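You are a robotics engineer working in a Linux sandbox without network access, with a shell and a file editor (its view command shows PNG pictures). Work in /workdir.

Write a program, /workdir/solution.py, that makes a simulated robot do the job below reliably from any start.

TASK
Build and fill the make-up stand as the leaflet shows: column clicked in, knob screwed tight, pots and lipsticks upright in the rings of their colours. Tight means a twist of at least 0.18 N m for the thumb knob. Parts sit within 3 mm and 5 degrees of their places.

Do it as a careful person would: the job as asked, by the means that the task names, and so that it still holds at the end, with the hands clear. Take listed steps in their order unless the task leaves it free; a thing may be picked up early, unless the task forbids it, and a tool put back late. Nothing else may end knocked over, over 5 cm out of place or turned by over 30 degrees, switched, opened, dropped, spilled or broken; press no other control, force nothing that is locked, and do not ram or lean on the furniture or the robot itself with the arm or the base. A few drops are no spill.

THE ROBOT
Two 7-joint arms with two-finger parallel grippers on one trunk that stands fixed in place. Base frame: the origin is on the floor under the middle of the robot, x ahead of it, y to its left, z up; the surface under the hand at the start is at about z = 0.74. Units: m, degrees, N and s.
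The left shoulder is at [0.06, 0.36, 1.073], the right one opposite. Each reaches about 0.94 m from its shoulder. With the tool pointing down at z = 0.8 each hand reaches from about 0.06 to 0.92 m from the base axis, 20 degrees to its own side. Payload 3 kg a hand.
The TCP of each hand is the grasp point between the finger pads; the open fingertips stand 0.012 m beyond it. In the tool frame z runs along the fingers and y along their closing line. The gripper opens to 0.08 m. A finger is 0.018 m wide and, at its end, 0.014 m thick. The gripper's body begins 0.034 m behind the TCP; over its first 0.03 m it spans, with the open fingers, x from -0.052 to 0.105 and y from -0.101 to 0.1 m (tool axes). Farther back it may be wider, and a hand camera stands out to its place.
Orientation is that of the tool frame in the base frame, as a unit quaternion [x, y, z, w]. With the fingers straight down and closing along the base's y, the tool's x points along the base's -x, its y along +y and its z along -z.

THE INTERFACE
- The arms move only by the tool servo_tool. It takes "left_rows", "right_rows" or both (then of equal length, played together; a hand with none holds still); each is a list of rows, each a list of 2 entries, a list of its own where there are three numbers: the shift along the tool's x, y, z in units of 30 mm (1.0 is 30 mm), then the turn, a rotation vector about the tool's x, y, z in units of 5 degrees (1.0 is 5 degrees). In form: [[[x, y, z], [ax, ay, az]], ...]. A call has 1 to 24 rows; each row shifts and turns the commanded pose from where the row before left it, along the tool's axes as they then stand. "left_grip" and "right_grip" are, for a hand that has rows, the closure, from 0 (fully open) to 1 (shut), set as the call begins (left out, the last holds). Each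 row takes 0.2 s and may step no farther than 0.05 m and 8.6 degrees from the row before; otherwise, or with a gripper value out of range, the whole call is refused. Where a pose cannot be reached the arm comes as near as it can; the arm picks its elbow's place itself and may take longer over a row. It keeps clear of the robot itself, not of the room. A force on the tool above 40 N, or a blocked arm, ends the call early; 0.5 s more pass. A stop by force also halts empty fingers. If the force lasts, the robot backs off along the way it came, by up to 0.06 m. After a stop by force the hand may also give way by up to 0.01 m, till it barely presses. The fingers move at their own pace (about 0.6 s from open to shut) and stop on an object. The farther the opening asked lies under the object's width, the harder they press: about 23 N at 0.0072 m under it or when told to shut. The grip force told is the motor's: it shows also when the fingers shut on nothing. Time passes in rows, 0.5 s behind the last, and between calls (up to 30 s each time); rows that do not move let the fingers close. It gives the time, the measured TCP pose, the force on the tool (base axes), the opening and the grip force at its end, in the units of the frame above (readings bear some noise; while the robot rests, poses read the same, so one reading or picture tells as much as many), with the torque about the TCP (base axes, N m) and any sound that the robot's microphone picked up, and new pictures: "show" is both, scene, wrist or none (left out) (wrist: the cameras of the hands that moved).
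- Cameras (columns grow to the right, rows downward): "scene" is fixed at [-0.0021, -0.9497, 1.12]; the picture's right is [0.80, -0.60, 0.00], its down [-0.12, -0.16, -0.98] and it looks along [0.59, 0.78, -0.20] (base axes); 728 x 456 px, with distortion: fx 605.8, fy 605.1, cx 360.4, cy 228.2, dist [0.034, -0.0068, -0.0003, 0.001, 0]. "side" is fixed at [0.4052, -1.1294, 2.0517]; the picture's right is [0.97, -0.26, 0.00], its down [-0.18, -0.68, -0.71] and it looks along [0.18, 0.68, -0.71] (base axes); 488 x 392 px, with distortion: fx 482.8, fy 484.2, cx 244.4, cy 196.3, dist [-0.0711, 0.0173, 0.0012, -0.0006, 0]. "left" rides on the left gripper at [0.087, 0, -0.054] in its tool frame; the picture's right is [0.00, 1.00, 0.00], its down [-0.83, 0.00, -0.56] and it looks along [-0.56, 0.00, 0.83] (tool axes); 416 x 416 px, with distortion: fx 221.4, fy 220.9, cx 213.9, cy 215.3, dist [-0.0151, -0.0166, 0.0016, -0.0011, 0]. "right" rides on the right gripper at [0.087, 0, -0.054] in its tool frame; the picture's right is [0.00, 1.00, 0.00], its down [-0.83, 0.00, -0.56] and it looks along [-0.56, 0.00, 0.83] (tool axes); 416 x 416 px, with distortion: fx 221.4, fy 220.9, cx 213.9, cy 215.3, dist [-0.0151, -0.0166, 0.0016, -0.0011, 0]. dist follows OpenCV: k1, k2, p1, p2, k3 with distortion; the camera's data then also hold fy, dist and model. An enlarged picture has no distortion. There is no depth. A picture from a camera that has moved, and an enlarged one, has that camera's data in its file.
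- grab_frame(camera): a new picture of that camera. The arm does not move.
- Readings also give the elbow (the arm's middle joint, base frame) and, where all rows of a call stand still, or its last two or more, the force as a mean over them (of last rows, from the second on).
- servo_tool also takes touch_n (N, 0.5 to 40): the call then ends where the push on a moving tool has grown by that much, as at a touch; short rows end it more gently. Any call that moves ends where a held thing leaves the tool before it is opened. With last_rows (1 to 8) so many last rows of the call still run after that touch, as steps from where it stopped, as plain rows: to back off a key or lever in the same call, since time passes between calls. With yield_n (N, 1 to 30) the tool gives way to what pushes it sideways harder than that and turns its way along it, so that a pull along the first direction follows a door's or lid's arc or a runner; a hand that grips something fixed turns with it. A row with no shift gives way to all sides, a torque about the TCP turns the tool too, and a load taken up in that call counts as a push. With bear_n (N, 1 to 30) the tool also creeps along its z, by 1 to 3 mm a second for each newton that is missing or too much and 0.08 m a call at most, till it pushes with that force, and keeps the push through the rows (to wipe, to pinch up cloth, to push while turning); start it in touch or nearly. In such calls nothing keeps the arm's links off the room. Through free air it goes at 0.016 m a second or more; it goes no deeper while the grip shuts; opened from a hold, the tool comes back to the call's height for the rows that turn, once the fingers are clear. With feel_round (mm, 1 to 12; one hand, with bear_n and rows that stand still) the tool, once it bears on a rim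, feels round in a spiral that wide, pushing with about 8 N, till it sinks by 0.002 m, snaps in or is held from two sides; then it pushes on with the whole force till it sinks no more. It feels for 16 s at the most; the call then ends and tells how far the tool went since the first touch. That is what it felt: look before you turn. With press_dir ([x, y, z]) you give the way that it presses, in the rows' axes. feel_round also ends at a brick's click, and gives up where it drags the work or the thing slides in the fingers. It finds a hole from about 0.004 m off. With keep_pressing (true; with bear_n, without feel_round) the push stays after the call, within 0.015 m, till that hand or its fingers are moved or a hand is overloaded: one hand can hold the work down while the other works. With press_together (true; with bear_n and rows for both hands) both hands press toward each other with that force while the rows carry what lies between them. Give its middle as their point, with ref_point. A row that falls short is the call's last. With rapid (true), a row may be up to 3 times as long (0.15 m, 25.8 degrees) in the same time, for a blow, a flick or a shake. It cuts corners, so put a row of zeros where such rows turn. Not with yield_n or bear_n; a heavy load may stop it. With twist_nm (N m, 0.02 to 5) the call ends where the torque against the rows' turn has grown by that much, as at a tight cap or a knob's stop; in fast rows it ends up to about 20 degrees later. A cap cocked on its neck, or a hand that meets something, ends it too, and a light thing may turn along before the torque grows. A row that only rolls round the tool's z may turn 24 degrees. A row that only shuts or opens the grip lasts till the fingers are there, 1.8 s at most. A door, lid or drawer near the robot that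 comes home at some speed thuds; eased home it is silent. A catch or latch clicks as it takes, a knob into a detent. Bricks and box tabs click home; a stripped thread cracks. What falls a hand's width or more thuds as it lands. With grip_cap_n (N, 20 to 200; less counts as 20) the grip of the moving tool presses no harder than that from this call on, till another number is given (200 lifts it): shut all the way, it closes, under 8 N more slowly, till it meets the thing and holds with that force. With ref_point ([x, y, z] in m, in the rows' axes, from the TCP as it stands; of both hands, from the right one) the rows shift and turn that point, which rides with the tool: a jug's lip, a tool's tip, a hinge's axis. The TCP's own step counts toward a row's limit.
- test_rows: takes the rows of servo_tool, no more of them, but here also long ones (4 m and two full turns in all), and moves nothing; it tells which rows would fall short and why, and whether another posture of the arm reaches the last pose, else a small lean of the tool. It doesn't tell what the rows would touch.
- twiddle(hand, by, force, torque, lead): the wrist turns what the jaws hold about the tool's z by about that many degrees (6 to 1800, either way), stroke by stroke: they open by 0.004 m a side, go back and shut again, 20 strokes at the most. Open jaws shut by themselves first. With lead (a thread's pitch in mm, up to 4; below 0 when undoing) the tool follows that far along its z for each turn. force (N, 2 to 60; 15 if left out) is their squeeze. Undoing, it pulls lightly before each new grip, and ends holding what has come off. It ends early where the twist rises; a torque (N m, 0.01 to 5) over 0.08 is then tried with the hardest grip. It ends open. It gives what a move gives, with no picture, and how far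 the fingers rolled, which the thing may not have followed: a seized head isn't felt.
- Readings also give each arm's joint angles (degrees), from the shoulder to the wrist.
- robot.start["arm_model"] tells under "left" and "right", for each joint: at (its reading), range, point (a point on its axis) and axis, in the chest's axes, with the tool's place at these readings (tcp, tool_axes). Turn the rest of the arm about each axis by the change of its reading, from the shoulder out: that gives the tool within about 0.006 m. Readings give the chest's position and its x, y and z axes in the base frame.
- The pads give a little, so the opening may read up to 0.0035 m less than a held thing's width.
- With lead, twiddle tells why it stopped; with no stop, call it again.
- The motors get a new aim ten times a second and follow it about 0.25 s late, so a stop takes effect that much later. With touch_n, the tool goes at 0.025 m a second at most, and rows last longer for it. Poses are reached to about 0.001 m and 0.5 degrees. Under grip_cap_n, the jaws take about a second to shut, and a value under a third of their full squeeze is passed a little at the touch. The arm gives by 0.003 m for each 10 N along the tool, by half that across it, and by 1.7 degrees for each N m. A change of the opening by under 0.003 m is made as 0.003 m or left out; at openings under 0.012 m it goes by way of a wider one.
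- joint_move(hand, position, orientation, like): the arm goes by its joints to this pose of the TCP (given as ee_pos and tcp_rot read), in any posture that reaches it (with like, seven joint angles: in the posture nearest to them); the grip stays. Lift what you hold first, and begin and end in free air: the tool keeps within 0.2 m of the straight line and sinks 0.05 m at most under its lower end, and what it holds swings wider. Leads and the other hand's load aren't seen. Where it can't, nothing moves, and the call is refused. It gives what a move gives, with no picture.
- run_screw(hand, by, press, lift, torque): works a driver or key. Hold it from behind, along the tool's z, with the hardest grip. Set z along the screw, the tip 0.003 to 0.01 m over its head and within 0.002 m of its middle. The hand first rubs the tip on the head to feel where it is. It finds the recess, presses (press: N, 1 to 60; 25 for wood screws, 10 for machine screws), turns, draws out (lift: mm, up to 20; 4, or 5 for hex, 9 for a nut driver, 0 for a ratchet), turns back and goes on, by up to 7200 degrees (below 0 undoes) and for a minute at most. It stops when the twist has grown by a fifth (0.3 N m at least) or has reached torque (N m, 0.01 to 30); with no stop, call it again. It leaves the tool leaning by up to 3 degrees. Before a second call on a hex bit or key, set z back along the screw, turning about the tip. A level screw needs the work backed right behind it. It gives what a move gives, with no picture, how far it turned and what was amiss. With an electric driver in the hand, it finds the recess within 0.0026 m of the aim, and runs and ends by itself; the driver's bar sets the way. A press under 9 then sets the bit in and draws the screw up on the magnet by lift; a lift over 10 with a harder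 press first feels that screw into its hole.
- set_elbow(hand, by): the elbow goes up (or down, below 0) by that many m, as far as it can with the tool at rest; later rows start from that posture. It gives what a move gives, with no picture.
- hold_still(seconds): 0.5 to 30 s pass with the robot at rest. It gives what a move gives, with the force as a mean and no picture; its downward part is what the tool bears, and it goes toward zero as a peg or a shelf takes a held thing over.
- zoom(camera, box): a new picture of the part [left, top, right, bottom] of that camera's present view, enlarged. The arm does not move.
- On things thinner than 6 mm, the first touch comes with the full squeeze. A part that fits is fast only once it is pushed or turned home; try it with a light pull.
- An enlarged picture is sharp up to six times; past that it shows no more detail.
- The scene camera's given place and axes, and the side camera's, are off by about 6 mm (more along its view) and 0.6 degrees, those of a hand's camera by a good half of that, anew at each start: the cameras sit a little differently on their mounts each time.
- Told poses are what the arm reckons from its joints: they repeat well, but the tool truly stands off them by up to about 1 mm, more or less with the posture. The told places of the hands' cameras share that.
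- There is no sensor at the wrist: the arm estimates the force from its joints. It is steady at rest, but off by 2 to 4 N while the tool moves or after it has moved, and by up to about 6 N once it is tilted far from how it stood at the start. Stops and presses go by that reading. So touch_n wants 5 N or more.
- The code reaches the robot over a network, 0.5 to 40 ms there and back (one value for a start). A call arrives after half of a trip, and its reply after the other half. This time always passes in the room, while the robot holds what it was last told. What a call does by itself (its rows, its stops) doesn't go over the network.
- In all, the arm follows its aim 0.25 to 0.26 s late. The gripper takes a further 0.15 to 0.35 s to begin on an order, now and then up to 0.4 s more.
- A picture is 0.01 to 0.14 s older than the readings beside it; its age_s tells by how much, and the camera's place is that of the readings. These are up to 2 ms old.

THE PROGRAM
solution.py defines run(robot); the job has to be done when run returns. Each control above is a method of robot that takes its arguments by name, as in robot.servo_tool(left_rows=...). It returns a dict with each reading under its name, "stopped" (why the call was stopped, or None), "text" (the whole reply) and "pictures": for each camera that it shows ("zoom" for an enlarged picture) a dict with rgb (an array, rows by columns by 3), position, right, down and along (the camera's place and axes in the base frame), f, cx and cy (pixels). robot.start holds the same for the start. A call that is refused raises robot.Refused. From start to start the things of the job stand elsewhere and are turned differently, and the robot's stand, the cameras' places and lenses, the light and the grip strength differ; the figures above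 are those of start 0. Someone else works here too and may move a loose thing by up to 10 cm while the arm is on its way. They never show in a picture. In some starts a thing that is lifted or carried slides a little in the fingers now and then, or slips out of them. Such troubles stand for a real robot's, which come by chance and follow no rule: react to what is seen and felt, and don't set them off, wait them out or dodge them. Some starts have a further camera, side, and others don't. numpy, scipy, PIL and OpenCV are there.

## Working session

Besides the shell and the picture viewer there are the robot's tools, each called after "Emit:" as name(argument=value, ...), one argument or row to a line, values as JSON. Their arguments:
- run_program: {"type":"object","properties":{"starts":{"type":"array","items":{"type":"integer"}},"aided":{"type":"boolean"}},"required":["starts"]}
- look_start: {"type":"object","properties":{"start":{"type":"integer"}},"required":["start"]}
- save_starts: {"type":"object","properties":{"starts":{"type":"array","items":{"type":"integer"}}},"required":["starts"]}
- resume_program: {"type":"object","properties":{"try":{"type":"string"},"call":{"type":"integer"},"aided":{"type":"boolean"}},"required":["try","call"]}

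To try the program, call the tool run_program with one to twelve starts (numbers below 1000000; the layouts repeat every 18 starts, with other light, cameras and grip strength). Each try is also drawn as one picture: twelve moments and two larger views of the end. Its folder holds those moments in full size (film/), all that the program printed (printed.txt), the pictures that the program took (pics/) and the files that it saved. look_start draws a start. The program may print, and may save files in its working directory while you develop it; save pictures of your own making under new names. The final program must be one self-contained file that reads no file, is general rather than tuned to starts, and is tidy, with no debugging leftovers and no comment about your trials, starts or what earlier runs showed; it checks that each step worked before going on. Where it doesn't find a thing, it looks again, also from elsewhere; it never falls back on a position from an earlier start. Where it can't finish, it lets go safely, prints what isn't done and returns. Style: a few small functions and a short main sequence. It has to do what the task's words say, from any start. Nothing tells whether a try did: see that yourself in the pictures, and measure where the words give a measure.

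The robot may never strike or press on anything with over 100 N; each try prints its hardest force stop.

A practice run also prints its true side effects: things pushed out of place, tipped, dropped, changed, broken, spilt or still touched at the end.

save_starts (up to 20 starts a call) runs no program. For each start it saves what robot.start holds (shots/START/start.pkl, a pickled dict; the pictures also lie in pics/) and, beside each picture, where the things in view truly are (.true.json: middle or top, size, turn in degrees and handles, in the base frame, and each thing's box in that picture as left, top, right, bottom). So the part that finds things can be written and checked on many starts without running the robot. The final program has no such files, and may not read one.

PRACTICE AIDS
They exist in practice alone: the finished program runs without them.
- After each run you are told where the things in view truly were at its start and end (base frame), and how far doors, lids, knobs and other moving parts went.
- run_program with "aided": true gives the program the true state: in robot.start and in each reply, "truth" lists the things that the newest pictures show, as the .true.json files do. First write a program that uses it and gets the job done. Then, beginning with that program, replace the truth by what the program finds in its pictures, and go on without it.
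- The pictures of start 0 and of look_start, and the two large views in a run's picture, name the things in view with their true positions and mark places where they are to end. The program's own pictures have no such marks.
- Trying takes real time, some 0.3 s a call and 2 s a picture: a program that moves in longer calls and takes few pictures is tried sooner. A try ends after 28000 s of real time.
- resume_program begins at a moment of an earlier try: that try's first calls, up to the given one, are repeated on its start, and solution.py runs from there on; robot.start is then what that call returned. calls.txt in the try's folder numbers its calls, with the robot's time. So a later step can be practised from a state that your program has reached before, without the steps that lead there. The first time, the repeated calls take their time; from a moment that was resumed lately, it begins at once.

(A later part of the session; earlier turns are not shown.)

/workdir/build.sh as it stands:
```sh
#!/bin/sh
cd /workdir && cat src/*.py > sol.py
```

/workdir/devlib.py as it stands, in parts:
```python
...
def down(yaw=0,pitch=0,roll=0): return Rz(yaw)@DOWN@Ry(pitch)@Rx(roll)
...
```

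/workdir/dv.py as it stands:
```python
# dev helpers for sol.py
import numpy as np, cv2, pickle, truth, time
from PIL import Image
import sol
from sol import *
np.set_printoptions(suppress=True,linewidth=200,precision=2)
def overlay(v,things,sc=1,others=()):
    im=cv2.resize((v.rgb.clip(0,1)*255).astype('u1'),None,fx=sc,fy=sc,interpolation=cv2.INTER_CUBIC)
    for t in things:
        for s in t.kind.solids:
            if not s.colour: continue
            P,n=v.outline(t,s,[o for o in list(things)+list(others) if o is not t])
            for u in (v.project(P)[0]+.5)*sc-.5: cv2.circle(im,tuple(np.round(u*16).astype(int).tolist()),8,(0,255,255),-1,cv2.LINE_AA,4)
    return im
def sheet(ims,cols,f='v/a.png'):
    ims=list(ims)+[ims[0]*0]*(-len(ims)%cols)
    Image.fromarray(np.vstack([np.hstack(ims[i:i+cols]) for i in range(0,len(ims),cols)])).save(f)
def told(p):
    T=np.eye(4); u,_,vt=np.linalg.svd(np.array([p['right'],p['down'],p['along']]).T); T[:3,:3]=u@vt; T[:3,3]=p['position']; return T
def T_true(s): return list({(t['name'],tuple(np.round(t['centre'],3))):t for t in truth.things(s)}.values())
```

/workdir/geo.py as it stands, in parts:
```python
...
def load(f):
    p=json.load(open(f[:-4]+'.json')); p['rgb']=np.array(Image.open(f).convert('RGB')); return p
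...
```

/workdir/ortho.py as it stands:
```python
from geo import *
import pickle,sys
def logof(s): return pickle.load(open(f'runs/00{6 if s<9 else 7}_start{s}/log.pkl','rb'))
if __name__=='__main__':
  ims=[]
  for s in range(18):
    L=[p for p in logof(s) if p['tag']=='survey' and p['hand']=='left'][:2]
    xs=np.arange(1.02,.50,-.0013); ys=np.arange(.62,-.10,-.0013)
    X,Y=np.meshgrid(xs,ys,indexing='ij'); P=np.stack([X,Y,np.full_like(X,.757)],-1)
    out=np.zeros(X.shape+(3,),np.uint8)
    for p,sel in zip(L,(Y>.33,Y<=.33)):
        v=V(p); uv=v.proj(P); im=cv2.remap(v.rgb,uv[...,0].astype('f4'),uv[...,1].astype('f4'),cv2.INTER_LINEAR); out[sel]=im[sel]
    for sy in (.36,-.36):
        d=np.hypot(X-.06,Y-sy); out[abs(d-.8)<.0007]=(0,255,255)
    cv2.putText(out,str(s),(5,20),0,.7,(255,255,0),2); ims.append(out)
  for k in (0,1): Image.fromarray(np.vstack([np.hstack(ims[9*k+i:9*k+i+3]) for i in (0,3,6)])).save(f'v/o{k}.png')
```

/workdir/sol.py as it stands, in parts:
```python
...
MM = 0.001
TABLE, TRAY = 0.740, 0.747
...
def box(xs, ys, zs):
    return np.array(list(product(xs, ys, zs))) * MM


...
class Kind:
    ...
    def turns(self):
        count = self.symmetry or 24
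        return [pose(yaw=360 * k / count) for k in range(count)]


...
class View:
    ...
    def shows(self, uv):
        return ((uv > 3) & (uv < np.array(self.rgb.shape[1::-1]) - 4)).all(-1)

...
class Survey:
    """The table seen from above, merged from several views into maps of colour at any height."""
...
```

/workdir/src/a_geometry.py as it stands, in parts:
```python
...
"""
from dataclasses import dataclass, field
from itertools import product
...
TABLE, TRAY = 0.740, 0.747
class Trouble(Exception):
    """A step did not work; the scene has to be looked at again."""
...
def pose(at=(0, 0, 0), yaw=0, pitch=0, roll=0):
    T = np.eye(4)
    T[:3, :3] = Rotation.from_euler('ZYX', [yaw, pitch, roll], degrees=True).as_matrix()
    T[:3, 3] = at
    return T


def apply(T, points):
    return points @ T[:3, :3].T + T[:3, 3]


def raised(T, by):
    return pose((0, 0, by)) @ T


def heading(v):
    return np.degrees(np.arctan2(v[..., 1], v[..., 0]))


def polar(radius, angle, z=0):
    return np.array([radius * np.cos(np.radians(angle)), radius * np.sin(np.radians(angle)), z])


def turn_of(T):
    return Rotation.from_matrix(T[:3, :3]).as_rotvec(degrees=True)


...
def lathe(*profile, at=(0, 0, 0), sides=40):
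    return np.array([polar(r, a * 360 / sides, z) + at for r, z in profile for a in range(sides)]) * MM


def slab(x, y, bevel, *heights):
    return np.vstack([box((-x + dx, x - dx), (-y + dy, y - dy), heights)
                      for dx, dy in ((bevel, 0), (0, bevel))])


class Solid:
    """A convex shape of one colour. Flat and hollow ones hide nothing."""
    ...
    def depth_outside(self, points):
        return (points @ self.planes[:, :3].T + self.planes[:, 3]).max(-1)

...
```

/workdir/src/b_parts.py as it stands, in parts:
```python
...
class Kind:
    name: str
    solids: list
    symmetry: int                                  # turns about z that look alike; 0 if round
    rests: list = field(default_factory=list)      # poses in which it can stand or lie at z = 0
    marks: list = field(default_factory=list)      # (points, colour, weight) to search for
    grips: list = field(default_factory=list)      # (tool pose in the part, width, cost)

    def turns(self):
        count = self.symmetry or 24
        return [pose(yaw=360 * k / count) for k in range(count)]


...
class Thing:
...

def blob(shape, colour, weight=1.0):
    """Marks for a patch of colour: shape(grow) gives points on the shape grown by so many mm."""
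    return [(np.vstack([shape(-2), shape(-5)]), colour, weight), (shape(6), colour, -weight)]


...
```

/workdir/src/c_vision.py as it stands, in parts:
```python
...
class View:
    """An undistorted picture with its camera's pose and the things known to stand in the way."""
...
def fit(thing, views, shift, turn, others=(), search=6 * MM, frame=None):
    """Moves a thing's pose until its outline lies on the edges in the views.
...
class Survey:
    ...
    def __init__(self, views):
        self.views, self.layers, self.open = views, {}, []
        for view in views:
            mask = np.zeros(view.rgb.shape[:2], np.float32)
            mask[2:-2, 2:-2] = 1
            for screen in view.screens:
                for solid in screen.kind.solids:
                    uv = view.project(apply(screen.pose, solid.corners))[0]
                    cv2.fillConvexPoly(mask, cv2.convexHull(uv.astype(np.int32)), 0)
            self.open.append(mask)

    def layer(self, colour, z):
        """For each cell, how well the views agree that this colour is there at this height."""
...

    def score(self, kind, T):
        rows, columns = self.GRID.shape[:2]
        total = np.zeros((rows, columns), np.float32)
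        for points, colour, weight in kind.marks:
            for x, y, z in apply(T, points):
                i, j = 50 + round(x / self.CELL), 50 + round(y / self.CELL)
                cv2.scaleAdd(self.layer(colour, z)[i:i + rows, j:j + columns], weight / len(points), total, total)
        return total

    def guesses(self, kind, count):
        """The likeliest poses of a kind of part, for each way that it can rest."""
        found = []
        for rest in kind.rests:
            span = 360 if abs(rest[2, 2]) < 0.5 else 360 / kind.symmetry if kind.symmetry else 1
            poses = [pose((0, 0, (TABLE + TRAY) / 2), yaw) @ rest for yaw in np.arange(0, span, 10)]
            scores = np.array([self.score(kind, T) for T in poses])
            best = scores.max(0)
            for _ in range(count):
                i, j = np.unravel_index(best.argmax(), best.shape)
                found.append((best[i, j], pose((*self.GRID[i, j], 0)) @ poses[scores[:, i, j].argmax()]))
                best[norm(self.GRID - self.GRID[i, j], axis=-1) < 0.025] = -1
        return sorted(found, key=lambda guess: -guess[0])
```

```bash
cd /workdir && python3 - <<'EOF'
import re
s=open('src/b_parts.py').read()
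s=s[:s.index('def blob(')]+'''def grip(z, width, cost, pitch=0, back=0, spin=0, x=0, skew=0, roll=0):
    """A hold at height z on a part. With a positive pitch the hand leans away from its camera."""
    across = Rotation.from_rotvec([skew, 0, 0], degrees=True).as_matrix()
    T = pose(np.array([x, 0, z]) * MM, spin)
    T[:3, :3] = T[:3, :3] @ across
    return T @ pose(pitch=180 + pitch) @ pose(roll=roll) @ pose((0, 0, -back * MM)), width * MM, cost


def can(name, colour, radius, height, solids, holds):
    """A round part. holds: (depth under its top, how far out at the fingertips, cost)."""
    halo = [np.array([polar(radius + 6, a + turn, z) for turn in (-25, 25) for z in (0, height)]) * MM
            for a in (0, 90, 180, 270)]
    core = lathe((radius - 3, 3), (radius - 3, height / 2), (radius - 3, height - 1), sides=6)
    grips = [grip(height - depth, 2 * radius, cost + abs(pitch) / 15, pitch, back)
             for depth, back, cost in holds for pitch in (0, 15, -15, 30, -30, 38, 45, -45)]
    return Kind(name, solids, 0, [pose()], [(core, colour)], [(h, colour) for h in halo], grips)


def ring_marks(rings, radius, z):
    return [(lathe((radius, z), at=at, sides=8), colour) for at, colour in rings]


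def lying(half_length, height, spin=0):
    return pose((-half_length * MM, 0, height * MM), pitch=90) @ pose(yaw=spin)


BASE_RADIUS, BASE_FLOOR, RIM_TOP = 95.5, 19, 19
COLUMN_TOP, STUD_TOP, DECK_FLOOR, HUB_TOP = 86, 126, 6, 30
POT_RINGS = [(polar(57, 45 + 90 * k), ('pink', 'green')[k % 2]) for k in range(4)]
STICK_RINGS = [(polar(49, 60 * k), ('red', 'purple', 'orange')[k % 3]) for k in range(6)]

BASE = Kind('base', [Solid(lathe((25, 0), (25, 7), at=at), colour, False) for at, colour in POT_RINGS]
            + [Solid(box((-12.4, 12.4), (-7.4, 7.4), [0]), 'dark', False),
               Solid(lathe((BASE_RADIUS, RIM_TOP), sides=96), 'white', False),
               Solid(lathe((BASE_RADIUS, -BASE_FLOOR), (BASE_RADIUS, 0)))],
            2, [pose((0, 0, BASE_FLOOR * MM))], ring_marks(POT_RINGS, 23.5, 6), ring_marks(POT_RINGS, 32, 6))

COLUMN = Kind('column', [Solid(slab(17, 17, 2, 0, COLUMN_TOP), 'white'),
                         Solid(slab(12, 7, 0, -10, 0), 'white'),
                         Solid(slab(11, 6, 0, COLUMN_TOP, 93), 'white'),
                         Solid(lathe((3.8, 93), (3.8, STUD_TOP - 1), (3, STUD_TOP), sides=16), 'brass')],
              2, [lying(43, 17), lying(43, 17, 90), pose((0, 0, 12 * MM))],
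              [(box((-13, 13), (-13, 13), (6, 30, 56, 80)), 'white')],
              [(apply(pose(yaw=a), box([23], (-17, 17), (10, 43, 76))), 'white') for a in (0, 90, 180, 270)]
              + [(box((-17, 17), (-17, 17), [z]), 'white') for z in (-12, 98)],
              [grip(78, 34, 0, -50, spin=spin) for spin in (0, 90)])

DIVIDER = Kind('divider', [Solid(slab(40, 2, 0, 0, 70), 'wood')], 2, [pose()],
               [(box((-35, -18, 0, 18, 35), [0], (14, 30, 48, 66)), 'wood')],
               [(box([x], (-4, 4), (2, 10, 18)), 'wood') for x in (-46, 46)]
               + [(box((-25, 0, 25), [y], (0, 4)), 'wood') for y in (-9, 9)],
               [grip(63, 4, abs(x) / 10 + abs(pitch) / 15, pitch, x=x) for x in (0, 15, -15) for pitch in (0, 15, -15)])

DECK = Kind('deck', [Solid(lathe((13.5, DECK_FLOOR), (13.5, 22), at=at), colour) for at, colour in STICK_RINGS]
            + [Solid(lathe((68, 0), (68, DECK_FLOOR))), Solid(lathe((16, DECK_FLOOR), (16, HUB_TOP))),
               Solid(lathe((68, DECK_FLOOR), sides=96), 'white', False),
               Solid(lathe((16, HUB_TOP)), 'white', False), Solid(lathe((4.5, HUB_TOP)), 'dark', False)],
            2, [pose()], ring_marks(STICK_RINGS, 12, 20), ring_marks(STICK_RINGS, 22, 20),
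            [grip(24, 32, pitch / 10, pitch, spin=spin) for spin in range(0, 180, 15) for pitch in (0, 10, 20)])

KNOB = can('knob', 'brass', 15, 34, [Solid(lathe((10.5, 0), (10.5, 16)), 'brass'),
                                     Solid(lathe((15.2, 16), (15.2, 30), (12, 34)), 'brass')], [(8, 0, 0)])

POTS = {colour: can(colour + ' pot', colour, 21, 36, [Solid(lathe((20.2, 0), (21, 0.8), (21, 35.2), (20.2, 36)), colour)],
                    [(7, 0, 0), (6, 5, 1), (6, 9, 3)]) for colour in ('pink', 'green')}

STICKS = {colour: can(colour + ' lipstick', colour, 10, 72,
                      [Solid(lathe((9.2, 0), (10, 0.8), (10, 70.5), (8.5, 72)), colour)], [(12, 0, 0), (7, 3, 1)])
          for colour in ('red', 'purple', 'orange')}


'''
s=s.replace("    marks: list = field(default_factory=list)      # (points, colour, weight) to search for\n","    core: list = field(default_factory=list)       # (points, colour): where it shows that colour\n    halo: list = field(default_factory=list)       # (points, colour): where that colour has ended\n")
open('src/b_parts.py','w').write(s)
s=open('src/c_vision.py').read()
a=s.index('    def score(');b=s.index('    def guesses(')
s=s[:a]+'''    def average(self, T, points, colour):
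        rows, columns = self.GRID.shape[:2]
        total = np.zeros((rows, columns), np.float32)
        for x, y, z in apply(T, points):
            i, j = 50 + round(x / self.CELL), 50 + round(y / self.CELL)
            total += self.layer(colour, z)[i:i + rows, j:j + columns]
        return total / len(points)

    def score(self, kind, T):
        core = np.mean([self.average(T, *marks) for marks in kind.core], axis=0)
        return (core - np.max([self.average(T, *marks) for marks in kind.halo], axis=0)) * self.table

    def patches(self, colour, z, grain, least):
        """The filled outlines of all wide patches of a colour, largest first."""
        mask = (self.layer(colour, z)[50:-50, 50:-50] > 0.5).astype(np.uint8)
        mask = cv2.morphologyEx(mask, cv2.MORPH_OPEN, np.ones((round(grain / self.CELL),) * 2))
        found = cv2.findContours(mask, cv2.RETR_EXTERNAL, cv2.CHAIN_APPROX_SIMPLE)[0]
        found = sorted((c for c in found if cv2.contourArea(c) * self.CELL ** 2 > least), key=cv2.contourArea)
        return [cv2.fillConvexPoly(mask * 0, cv2.convexHull(c), 1) for c in found[::-1]]

'''+s[b:]
s=s.replace("            self.open.append(mask)\n","            self.open.append(mask)\n        self.table = self.patches('wood', TABLE, 0.01, 0.01)[0]\n")
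open('src/c_vision.py','w').write(s)
EOF
cat > t2.py <<'EOF'
from dv import *
from ortho import logof
MOUNT=np.array([[0,-.827,-.5622,.087],[1,0,0,0],[0,-.5622,.827,-.0535],[0,0,0,1]]); MOUNT[:3,:3]/=norm(MOUNT[:3,:3],axis=0)
def pads(w,off=(0,0,0)):
    E=np.array([[(8.35,9.44,-3.9),(8.35,9.44,8)],[(-7.35,8,-4.93),(7.35,8,-4.93)],[(7.35,8,11.5),(7.35,3,11.5)],[(-8.35,2,-4.93),(-8.35,7,-4.93)]])+off
    E=(E+[0,w*500,0])*MM
    return Kind('pads',[Solid(e,'black',False) for e in [*E[:,::FL],*(E*[1,-1,1])[:,::-FL]]],0)
def calib(ps,off=(0,0,0)):
    vs=[View(p,MOUNT,1) for p in ps]; t=Thing(pads(ps[0]['w'],off),pose())
    fit(t,vs,4,.05,search=7*MM); m=fit(t,vs,4,.5,search=1*MM,frame=MOUNT)
    return inv(t.pose)@MOUNT,m,t,vs
FL=1
if __name__=='__main__':
  for FL in (1,-1):
    R=[];ims=[]
    for s in range(18):
        for h in('left','right'):
            M,m,t,vs=calib([p for p in logof(s) if p['hand']==h and p['tag']=='finger']); D=inv(MOUNT)@M
            R.append(np.r_[D[:3,3]*1000,turn_of(D),m])
            if s<2: ims+=[overlay(v,[t]) for v in vs]
    R=np.array(R); print(FL,R.mean(0),R.std(0),np.sort(R[:,6])[:6])
    if R[:,6].mean()>.7: sheet(ims,4); old=pickle.load(open('mounts.pkl','rb')); O=np.array([old[s,h] for s in range(9) for h in('left','right')]); print((R[:18,:3]-O[:,:3]*1000).std(0),(R[:18,:3]-O[:,:3]*1000).mean(0),(R[:18,3:6]-np.degrees(O[:,3:])).std(0))
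EOF
./build.sh && python3 t2.py
```

```text
1 [-0.33 -0.2  -0.86 -0.01 -0.01 -0.03  0.66] [2.58 2.22 2.99 0.04 0.08 0.16 0.29] [0.23 0.24 0.3  0.34 0.34 0.37]
-1 [ 0.32  0.09  1.67 -0.12 -0.03 -0.    1.  ] [2.   2.14 3.35 0.1  0.16 0.22 0.  ] [1. 1. 1. 1. 1. 1.]
[0.25 0.23 0.1 ] [-0.02 -0.17 -0.08] [0.14 0.11 0.04]
```

```bash
cd /workdir && cat > src/d_hand.py <<'EOF'
# ---------------------------------------------------------------- the hands

DOWN = pose(pitch=180)
MOUNT = pose((0.087, 0, -0.0535), pitch=-34.2) @ pose(yaw=90)
OPEN, TRAVEL, WRIST_REACH = 0.08, 1.0, 0.7165


def hand_boxes(width):
    """The hand's bulk as ranges of x, y and z in mm. Each box has a twin at negative y."""
    y = width / MM / 2
    return np.array([[(-9, 9), (y, y + 14), (-8, 12)], [(-10, 10), (y + 6, y + 21), (-16, -8)],
                     [(-11, 11), (y + 6, y + 27), (-35, -16)], [(-21, 21), (0, 102), (-104, -35)],
                     [(-52, -21), (0, 18), (-82, -39)], [(70, 105), (0, 14), (-82, -45)],
                     [(21, 70), (0, 6), (-104, -74)], [(-48, 48), (0, 80), (-260, -104)]])


def pad_edges(width):
    edges = np.array([[(8.5, 10.3, 7.5), (8.5, 10.3, -4.7)], [(7.5, 8.85, -5.7), (-7.5, 8.85, -5.7)],
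                      [(7.5, 3.8, 11), (7.5, 8.8, 11)], [(-8.5, 7.8, -5.7), (-8.5, 2.8, -5.7)]]) * MM
    edges[..., 1] += width / 2
    return Kind('pads', [Solid(e, 'black', False) for e in [*edges, *(edges * [1, -1, 1])[:, ::-1]]], 0)


def unit(v):
    return v / (norm(v, axis=-1, keepdims=True) + 1e-12)


def wrapped(angle, middle=0):
    return (angle - middle + 180) % 360 - 180 + middle


def steps_between(start, end, step, turn):
    """Poses along the straight line and the shortest turn."""
    rotation, shift = turn_of(inv(start) @ end), end[:3, 3] - start[:3, 3]
    count = int(max(norm(shift) / step, norm(rotation) / turn)) + 1
    poses = []
    for share in np.arange(1, count + 1) / count:
        T = pose(start[:3, 3] + share * shift)
        T[:3, :3] = start[:3, :3] @ Rotation.from_rotvec(share * rotation, degrees=True).as_matrix()
        poses.append(T)
    return poses


class Hand:
    def __init__(self, robot, side):
        self.robot, self.side, self.sign = robot, side, 1 if side == 'left' else -1
        self.shoulder = np.array([0.06, 0.36 * self.sign, 1.073])
        self.mount, self.gain, self.sounds = MOUNT, 1.0, ''
        self.read(robot.start)

    def read(self, reply):
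        self.pose = pose(reply[self.side + '_ee_pos'])
        self.pose[:3, :3] = Rotation.from_quat(reply[self.side + '_tcp_rot']).as_matrix()
        self.width, self.roll = reply[self.side + '_grip_width'], reply[self.side + '_joint angles'][6]
        self.force = np.array(reply[self.side + '_force'])
        return reply

    def posture(self, tools):
        """For tool poses, with the elbow up: shoulder to wrist distance, wrist bend, last joint's angle."""
        x, z = tools[..., :3, 0], tools[..., :3, 2]
        flange = tools[..., :3, 3] - 0.207 * z - self.shoulder
        forearm = flange * [1, 1, 0]
        for _ in range(4):
            offset = unit(forearm - (forearm * z).sum(-1, keepdims=True) * z)
            wrist = flange - 0.088 * offset
            reach = norm(wrist, axis=-1)
            slope = (np.arcsin(wrist[..., 2] / reach) - np.radians(12.1)
                     - np.arccos(np.minimum((reach ** 2 + 0.0476) / (0.7856 * reach), 1)))[..., None]
            forearm = unit(wrist * [1, 1, 0]) * np.cos(slope) + np.sin(slope) * [0, 0, 1]
        roll = np.degrees(np.arctan2((np.cross(offset, x) * z).sum(-1), -(offset * x).sum(-1)))
        return reach, np.degrees(np.arccos((forearm * z).sum(-1).clip(-1, 1))), wrapped(self.sign * roll, -45)

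    def strain(self, tools):
        """How awkward tool poses are for this arm; infinite where it can't take them."""
        reach, bend, roll = self.posture(tools)
        cost = (np.maximum(reach - 0.69, 0) / 0.01) ** 2 + np.maximum(abs(roll + 45) - 120, 0) / 20
        return np.where((reach < WRIST_REACH) & (bend > 10) & (abs(roll + 45) < 155), cost, np.inf)

    def within_reach(self, tool):
        while self.posture(tool)[0] > WRIST_REACH:
            tool = pose(2 * MM * unit((self.shoulder - tool[:3, 3]) * [1, 1, 0])) @ tool
        return tool

    def rows(self, poses):
        steps = [inv(a) @ b for a, b in zip([self.pose] + poses, poses)]
        return [[(T[:3, 3] / 0.03).tolist(), (turn_of(T) / 5).tolist()] for T in steps]

    def follow(self, poses, **options):
        """Plays a list of close poses. Returns why it stopped early, or None."""
        rows = self.rows(poses)
        for k in range(0, len(rows), 24):
            reply = self.read(self.robot.servo_tool(**{self.side + '_rows': rows[k:k + 24]}, **options))
            self.sounds += reply['text']
            if reply['stopped']:
                return reply['stopped']
        return None

    def move(self, goal, step=0.02, **options):
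        return self.follow(steps_between(self.pose, goal, step, 5), **options)

    def set_width(self, width):
        self.follow([self.pose] * 3, **{self.side + '_grip': float(np.clip(1 - width / OPEN, 0, 1))})

    def route(self, goal, height):
        """Up, across with the fingers pointing down and the last joint inside its range, and down."""
        ends = []
        for T, roll in ((self.pose, self.roll), (goal, self.posture(goal)[2])):
            high = raised(T, max(height - T[2, 3], 0))
            quaternion = Rotation.from_matrix((T @ DOWN)[:3, :3]).as_quat()
            bearing = heading(T[:3, 3] - self.shoulder)
            twist = wrapped(2 * np.degrees(np.arctan2(*quaternion[2:])) - bearing, self.sign * roll)
            ends.append((high, bearing + self.sign * np.clip(self.sign * twist, -195, 105)))
        (first, yaw0), (last, yaw1) = ends
        across = [pose(first[:3, 3] * (1 - s) + last[:3, 3] * s, yaw0 * (1 - s) + yaw1 * s) @ DOWN
                  for s in np.linspace(0, 1, 2 + int(abs(yaw1 - yaw0) / 80))]
        return [self.within_reach(T) for T in (first, *across, last)] + [goal]

    def travel(self, goal, height=TRAVEL):
        corners = [self.pose] + self.route(goal, height)
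        stopped = self.follow([T for a, b in zip(corners, corners[1:]) if norm(a - b) > 0.002
                               for T in steps_between(a, b, 0.035, 8)] + [goal])
        if stopped or norm(self.pose[:3, 3] - goal[:3, 3]) > 0.015:
            raise Trouble(f'the {self.side} hand did not get there: {stopped}')

    def park(self):
        rest = pose((0.45, 0.5 * self.sign, 1.08)) @ DOWN
        if norm(self.pose - rest) > 0.05:
            self.travel(rest)

    def zoom(self, points=None):
        """A picture that frames the points, or a wide one."""
        frame = [28, 0, 388, 360]
        if points is not None:
            local = apply(inv(self.pose @ self.mount), points)
            uv = (local[:, :2] / np.maximum(local[:, 2:], 0.02) * 221 + 211).clip(0, 416)
            half = np.clip(np.ptp(uv, axis=0).max() / 2 * 1.12 + 12, 35, 208)
            middle = ((uv.min(0) + uv.max(0)) / 2).clip(half, 416 - half)
            frame = [*(middle - half).tolist(), *(middle + half).tolist()]
        return self.robot.zoom(camera=self.side, box=frame)['pictures']['zoom']

    def look(self, points=None):
        bulk = [Solid(box(x, np.array(y) * side, z)) for x, y, z in hand_boxes(self.width)[:3] for side in (1, -1)]
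        bulk.append(Solid(box((-21, 21), (-102, 102), (-50, -35))))
        return View(self.zoom(points), self.pose @ self.mount, self.gain, [Thing(Kind('hand', bulk, 0), self.pose)])

    def calibrate(self):
        """Finds how the camera truly sits on the hand, from the finger pads in its picture."""
        pads = Thing(pad_edges(self.width), pose())
        views = [View(self.zoom(apply(self.pose, box((-12, 12), (34 * side, 58 * side), (-10, 14)))), MOUNT, 1.0)
                 for side in (1, -1)]
        fit(pads, views, 4, 0.05, search=7 * MM)
        if fit(pads, views, 4, 0.5, search=1 * MM, frame=MOUNT) > 0.7:
            self.mount = inv(pads.pose) @ MOUNT

    def survey(self):
        views = []
        for x, y, yaw in ((0.68, 0.48, 0), (0.72, 0.27, 0), (0.66, 0.06, 0)):
            self.travel(pose((x, y * self.sign + 0.06, 1.05), yaw) @ DOWN)
            if not views:
                view = self.look()
                self.gain *= 0.64 / np.median(view.hsv[2][view.colour('wood') > 0.5])
            views.append(self.look())
        self.park()
        return views


EOF
cat > src/e_scene.py <<'EOF'
# ---------------------------------------------------------------- the scene and the planning of holds

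MARGIN = 6 * MM                                    # between each open finger and the part


@cache
def surface(kind):
    """Points all over a part, close enough that no piece of the hand slips between them."""
    points = []
    for solid in kind.solids:
        points.append(solid.corners[::1 + len(solid.corners) // 100])
        if solid.planes is not None:
            low, high = solid.corners.min(0), solid.corners.max(0)
            grid = np.array(list(product(*(np.linspace(a, b, int((b - a) / (8 * MM)) + 2) for a, b in zip(low, high)))))
            points.append(grid[abs(solid.depth_outside(grid) + 3 * MM) < 3.1 * MM])
    return np.vstack(points)


def clearance(tools, width, cloud):
    """For each tool pose, the hand's least distance from the table and a cloud of points."""
    boxes = (hand_boxes(width) * MM).astype(np.float32)
    middles, halves = boxes.mean(2), np.ptp(boxes, axis=2) / 2
    up = tools[:, 2, :3]
    lowest = tools[:, 2, 3, None] + np.c_[up[:, 0], -abs(up[:, 1]), up[:, 2]] @ middles.T - abs(up) @ halves.T
    gaps = lowest.min(1) - TABLE + 1 * MM
    for k in np.flatnonzero(gaps > 0):
        local = (cloud - tools[k, :3, 3].astype(np.float32)) @ tools[k, :3, :3].astype(np.float32)
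        local[:, 1] = abs(local[:, 1])
        local = local[(local[:, 2] < 0.025) & (local[:, 1] < 0.115) & (abs(local[:, 0] - 0.026) < 0.092)]
        if len(local):
            gaps[k] = min(gaps[k], norm(np.maximum(abs(local[:, None] - middles) - halves, 0), axis=2).min())
    return gaps


def best_tool(hand, places, hold, width, cloud):
    """The cost of a hold on a part at the best of several poses, and that pose."""
    tools = places @ hold
    costs = hand.strain(tools)
    usable = np.isfinite(costs)
    if usable.any():
        gaps = clearance(tools[usable], width + 2 * MARGIN, cloud)
        costs[usable] += np.where(gaps > 2.5 * MM, (np.maximum(12 * MM - gaps, 0) / (4 * MM)) ** 2, np.inf)
    return costs.min(), places[costs.argmin()]


@dataclass
class Plan:
    cost: float
    hand: Hand
    hold: np.ndarray                               # the tool's pose in the part
    width: float
    start: np.ndarray                              # the part's pose before and after
    end: np.ndarray


class Scene:
    """What is where: the loose parts, the parts of the stand, the trays and the leaflet."""

    def __init__(self):
        self.loose, self.built = [], []
        self.fixed, self.free = np.zeros((0, 3)), None

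    def things(self, but=None):
        return [t for t in self.built + self.loose if t is not but]

    def cloud(self, but=None, near=None):
        points = np.vstack([self.fixed] + [apply(t.pose, surface(t.kind)) for t in self.things(but)])
        if near is not None:
            points = points[norm(points[:, :2] - near[:2, 3], axis=1) < 0.25]
        return points.astype(np.float32)

    def find(self, survey, kind, count):
        """Adds up to so many parts of a kind that the survey shows."""
        found = []
        for score, T in survey.guesses(kind, count + 3):
            thing = Thing(kind, T)
            if score > 0.1 and not self.overlaps(thing, self.things()):
                match = fit(thing, survey.views, (4, 4, 3), (0, 0, 6 if kind.symmetry else 0), self.things())
                found.append((score * match, thing))
        taken = []
        for quality, thing in sorted(found, key=lambda pair: -pair[0]):
            if quality > 0.05 and len(taken) < count and not self.overlaps(thing, taken):
                taken.append(thing)
        return taken

    @staticmethod
    def overlaps(thing, others):
        points = apply(thing.pose, surface(thing.kind))[::4, :2]
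        return any(norm(points[:, None] - apply(other.pose, surface(other.kind))[::4, :2], axis=2).min() < 4 * MM
                   and norm(points.mean(0) - other.corners().mean(0)[:2]) < radius_of(other.kind) + 8 * MM for other in others)

    def map_ground(self, survey):
        """Takes the trays and the leaflet as obstacles, and the rest of the table as free room."""
        heights = np.zeros(survey.table.shape, np.float32)
        for tray in survey.patches('tray', TRAY, 0.01, 0.004):
            heights = np.maximum(heights, (tray - cv2.erode(tray, np.ones((7, 7)))) * 0.006 + tray * (TRAY - TABLE))
        for board in survey.patches('white', TABLE, 0.02, 0.008):
            cells = survey.GRID[board > 0]
            if cells[:, 0].max() > 1.04 and cells[:, 0].min() > 0.85:
                heights = np.maximum(heights, cv2.distanceTransform(board, cv2.DIST_L2, 3) * survey.CELL * 2)
        coarse = heights[::4, ::4]
        self.fixed = np.c_[survey.GRID[::4, ::4][coarse > 0], coarse[coarse > 0] + TABLE]
        self.free = (survey.table > 0) & (heights == 0)

    def room(self, but):
        """For each cell of the table, how far it is to the nearest thing or edge."""
        free = self.free.astype(np.uint8)
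        for thing in self.things(but):
            cells = (thing.corners()[:, :2] - Survey.GRID[0, 0]) / Survey.CELL
            cv2.fillConvexPoly(free, cv2.convexHull(cells[:, ::-1].astype(np.int32)), 0)
        return cv2.distanceTransform(free, cv2.DIST_L2, 5) * Survey.CELL

    def pickups(self, hands, thing, grips):
        """The ways in which a hand can take a thing, cheapest first."""
        cloud, places = self.cloud(thing, thing.pose), thing.pose @ np.array(thing.kind.turns())
        plans = []
        for hand, (hold, width, extra) in product(hands, grips):
            cost, start = best_tool(hand, places, hold, width, cloud)
            if np.isfinite(cost):
                plans.append(Plan(cost + extra, hand, hold, width, start, None))
        return sorted(plans, key=lambda plan: plan.cost)

    def complete(self, pickups, thing, goal):
        """The cheapest of the pickups with which the thing can also be put at the goal, or None."""
        cloud, places = self.cloud(thing, goal), goal @ np.array(thing.kind.turns())
        best = None
        for plan in pickups:
            if best and plan.cost > best.cost:
                break
            cost, end = best_tool(plan.hand, places, plan.hold, plan.width, cloud)
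            if cost + plan.cost < (best.cost if best else np.inf):
                best = replace(plan, cost=cost + plan.cost, end=end)
        return best


@cache
def radius_of(kind):
    return norm(surface(kind)[:, :2], axis=1).max()


EOF
sed -i 's/^from dataclasses import dataclass, field/from dataclasses import dataclass, field, replace\nfrom functools import cache/' src/a_geometry.py && ./build.sh && cat > solution.py <<'EOF'
import sys,pickle; sys.path.insert(0,'/workdir')
from sol import *
def run(robot):
    H=[Hand(robot,'left'),Hand(robot,'right')]
    for h in H: h.calibrate()
    H[1].park()
    vs=H[0].survey()+H[1].survey()
    for v in vs: v.maps={}
    pickle.dump((vs,[(h.mount,h.gain) for h in H]),open('views.pkl','wb'))
EOF
```

```text
(no output)
```

Emit:
run_program(
  starts=[21],
)

```text
start 21: the program ran to its end; ended at 24 s after 21 calls; force stops 0; side effects: none; picture: runs/010_start21/film.png
truly, at the start (base frame, m): stand base middle [0.712, 0.108, 0.759], turned 54.0 degrees; pink balm pot middle [0.748, -0.116, 0.765], turned -146.0 degrees; green balm pot middle [0.923, -0.143, 0.758], turned 77.0 degrees; pink balm pot middle [0.832, -0.285, 0.765], turned -74.0 degrees; green balm pot middle [0.811, -0.21, 0.765], turned -144.0 degrees; bamboo divider middle [0.632, 0.487, 0.782], turned -2.0 degrees; bamboo divider middle [0.63, 0.429, 0.782], turned -2.0 degrees; bamboo divider middle [0.628, 0.371, 0.782], turned -2.0 degrees; bamboo divider middle [0.627, 0.313, 0.782], turned -2.0 degrees; upper deck middle [0.767, 0.444, 0.762], turned -92.0 degrees; red-cased lipstick middle [0.585, -0.192, 0.776], turned 51.0 degrees; purple-cased lipstick middle [0.59, -0.144, 0.776], turned 165.0 degrees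; orange-cased lipstick middle [0.705, -0.28, 0.783], turned -90.0 degrees; red-cased lipstick middle [0.58, -0.245, 0.776], turned -159.0 degrees; purple-cased lipstick middle [0.897, -0.288, 0.776], turned 87.0 degrees; orange-cased lipstick middle [0.77, -0.296, 0.783], turned 121.0 degrees
truly, at the end (base frame, m): stand base middle [0.712, 0.108, 0.759], turned 54.0 degrees; pink balm pot middle [0.748, -0.116, 0.765], turned -146.0 degrees; green balm pot middle [0.923, -0.143, 0.758], turned 77.0 degrees; pink balm pot middle [0.832, -0.285, 0.765], turned -74.0 degrees; green balm pot middle [0.811, -0.21, 0.765], turned -144.0 degrees; bamboo divider middle [0.632, 0.487, 0.782], turned -2.0 degrees; bamboo divider middle [0.63, 0.429, 0.782], turned -2.0 degrees; bamboo divider middle [0.628, 0.371, 0.782], turned -2.0 degrees; bamboo divider middle [0.627, 0.313, 0.782], turned -2.0 degrees; upper deck middle [0.767, 0.444, 0.762], turned -92.0 degrees; red-cased lipstick middle [0.585, -0.192, 0.776], turned 51.0 degrees; purple-cased lipstick middle [0.59, -0.144, 0.776], turned 165.0 degrees; orange-cased lipstick middle [0.705, -0.28, 0.783], turned -90.0 degrees; red-cased lipstick middle [0.58, -0.245, 0.776], turned -159.0 degrees; purple-cased lipstick middle [0.897, -0.288, 0.776], turned 87.0 degrees; orange-cased lipstick middle [0.77, -0.296, 0.783], turned 121.0 degrees
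```

```bash
cd /workdir && cat >> dv.py <<'EOF'
class FakeRobot:
    start=pickle.load(open('/workdir/shots/0/start.pkl','rb'))
COUNTS=[(BASE,1),(DECK,1),(COLUMN,1),(KNOB,1),(DIVIDER,4)]+[(k,2) for k in [*POTS.values(),*STICKS.values()]]
def detect(vs):
    S=Survey(vs); sc=Scene()
    for k,n in COUNTS: sc.loose+=sc.find(S,k,n)
    sc.map_ground(S); return S,sc
def errs(sc,s):
    TT=T_true(s%18); out=[]
    for t in sc.loose:
        c=[np.array(x['centre'])-t.corners().min(0)/2-t.corners().max(0)/2 for x in TT if all(w in x['name'] for w in t.kind.name.split())]
        if c: out.append(min(c,key=norm)*-1000)
    return np.array(out)
def topmap(S,sc):
    im=np.dstack([S.layer(c,TABLE)[50:-50,50:-50]*120 for c in('wood','tray','white')]).astype('u1').copy()
    for p in sc.cloud():
        i,j=((p[:2]-S.GRID[0,0])/S.CELL).astype(int)
        if 0<=i<im.shape[0] and 0<=j<im.shape[1]: im[i,j]=(255,255,int(min(255,(p[2]-.74)*3000)))
    return im[::-1,::-1]
EOF
cat > t3.py <<'EOF'
from dv import *
vs,_=pickle.load(open('runs/010_start21/views.pkl','rb')); t0=time.time()
S,sc=detect(vs); print(time.time()-t0,[t.kind.name for t in sc.loose]); print(errs(sc,21).T)
print([ (t.pose[:3,3]*1000,heading(t.pose[:3,2]),t.pose[2,0]) for t in sc.loose if t.kind is COLUMN])
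ims=[overlay(v,sc.loose) for v in vs]; tm=topmap(S,sc); top=np.zeros((416,416*2,3),'u1'); top[:tm.shape[0],:tm.shape[1]]=tm
sheet(ims+[top[:,:416],top[:,416:]],4)
EOF
python3 t3.py
```

```text
7.095859527587891 ['base', 'deck', 'column', 'knob', 'divider', 'divider', 'divider', 'pink pot', 'pink pot', 'green pot', 'green pot', 'red lipstick', 'red lipstick', 'purple lipstick', 'purple lipstick', 'orange lipstick', 'orange lipstick']
[[  -2.7    -2.11   -2.2   200.46  229.12   -1.85   -0.65   -1.51   -2.19   -0.61   -1.49   -2.84   -0.38   -0.63   -1.25]
 [  -0.21   -1.15   -0.8   -13.17 -472.72   -0.54   -0.71   -1.05   -0.79    0.5    -0.76    0.57   -0.79   -0.79   -0.42]
 [   1.82    0.75    0.67   -3.58   -3.23    1.57   -0.      1.1     1.35    1.17    3.29    1.85    1.41   -0.48    0.11]]
[(array([926.02, 364.4 , 759.65]), np.float64(-83.71208881860763), np.float64(-0.9999999999999998))]
```

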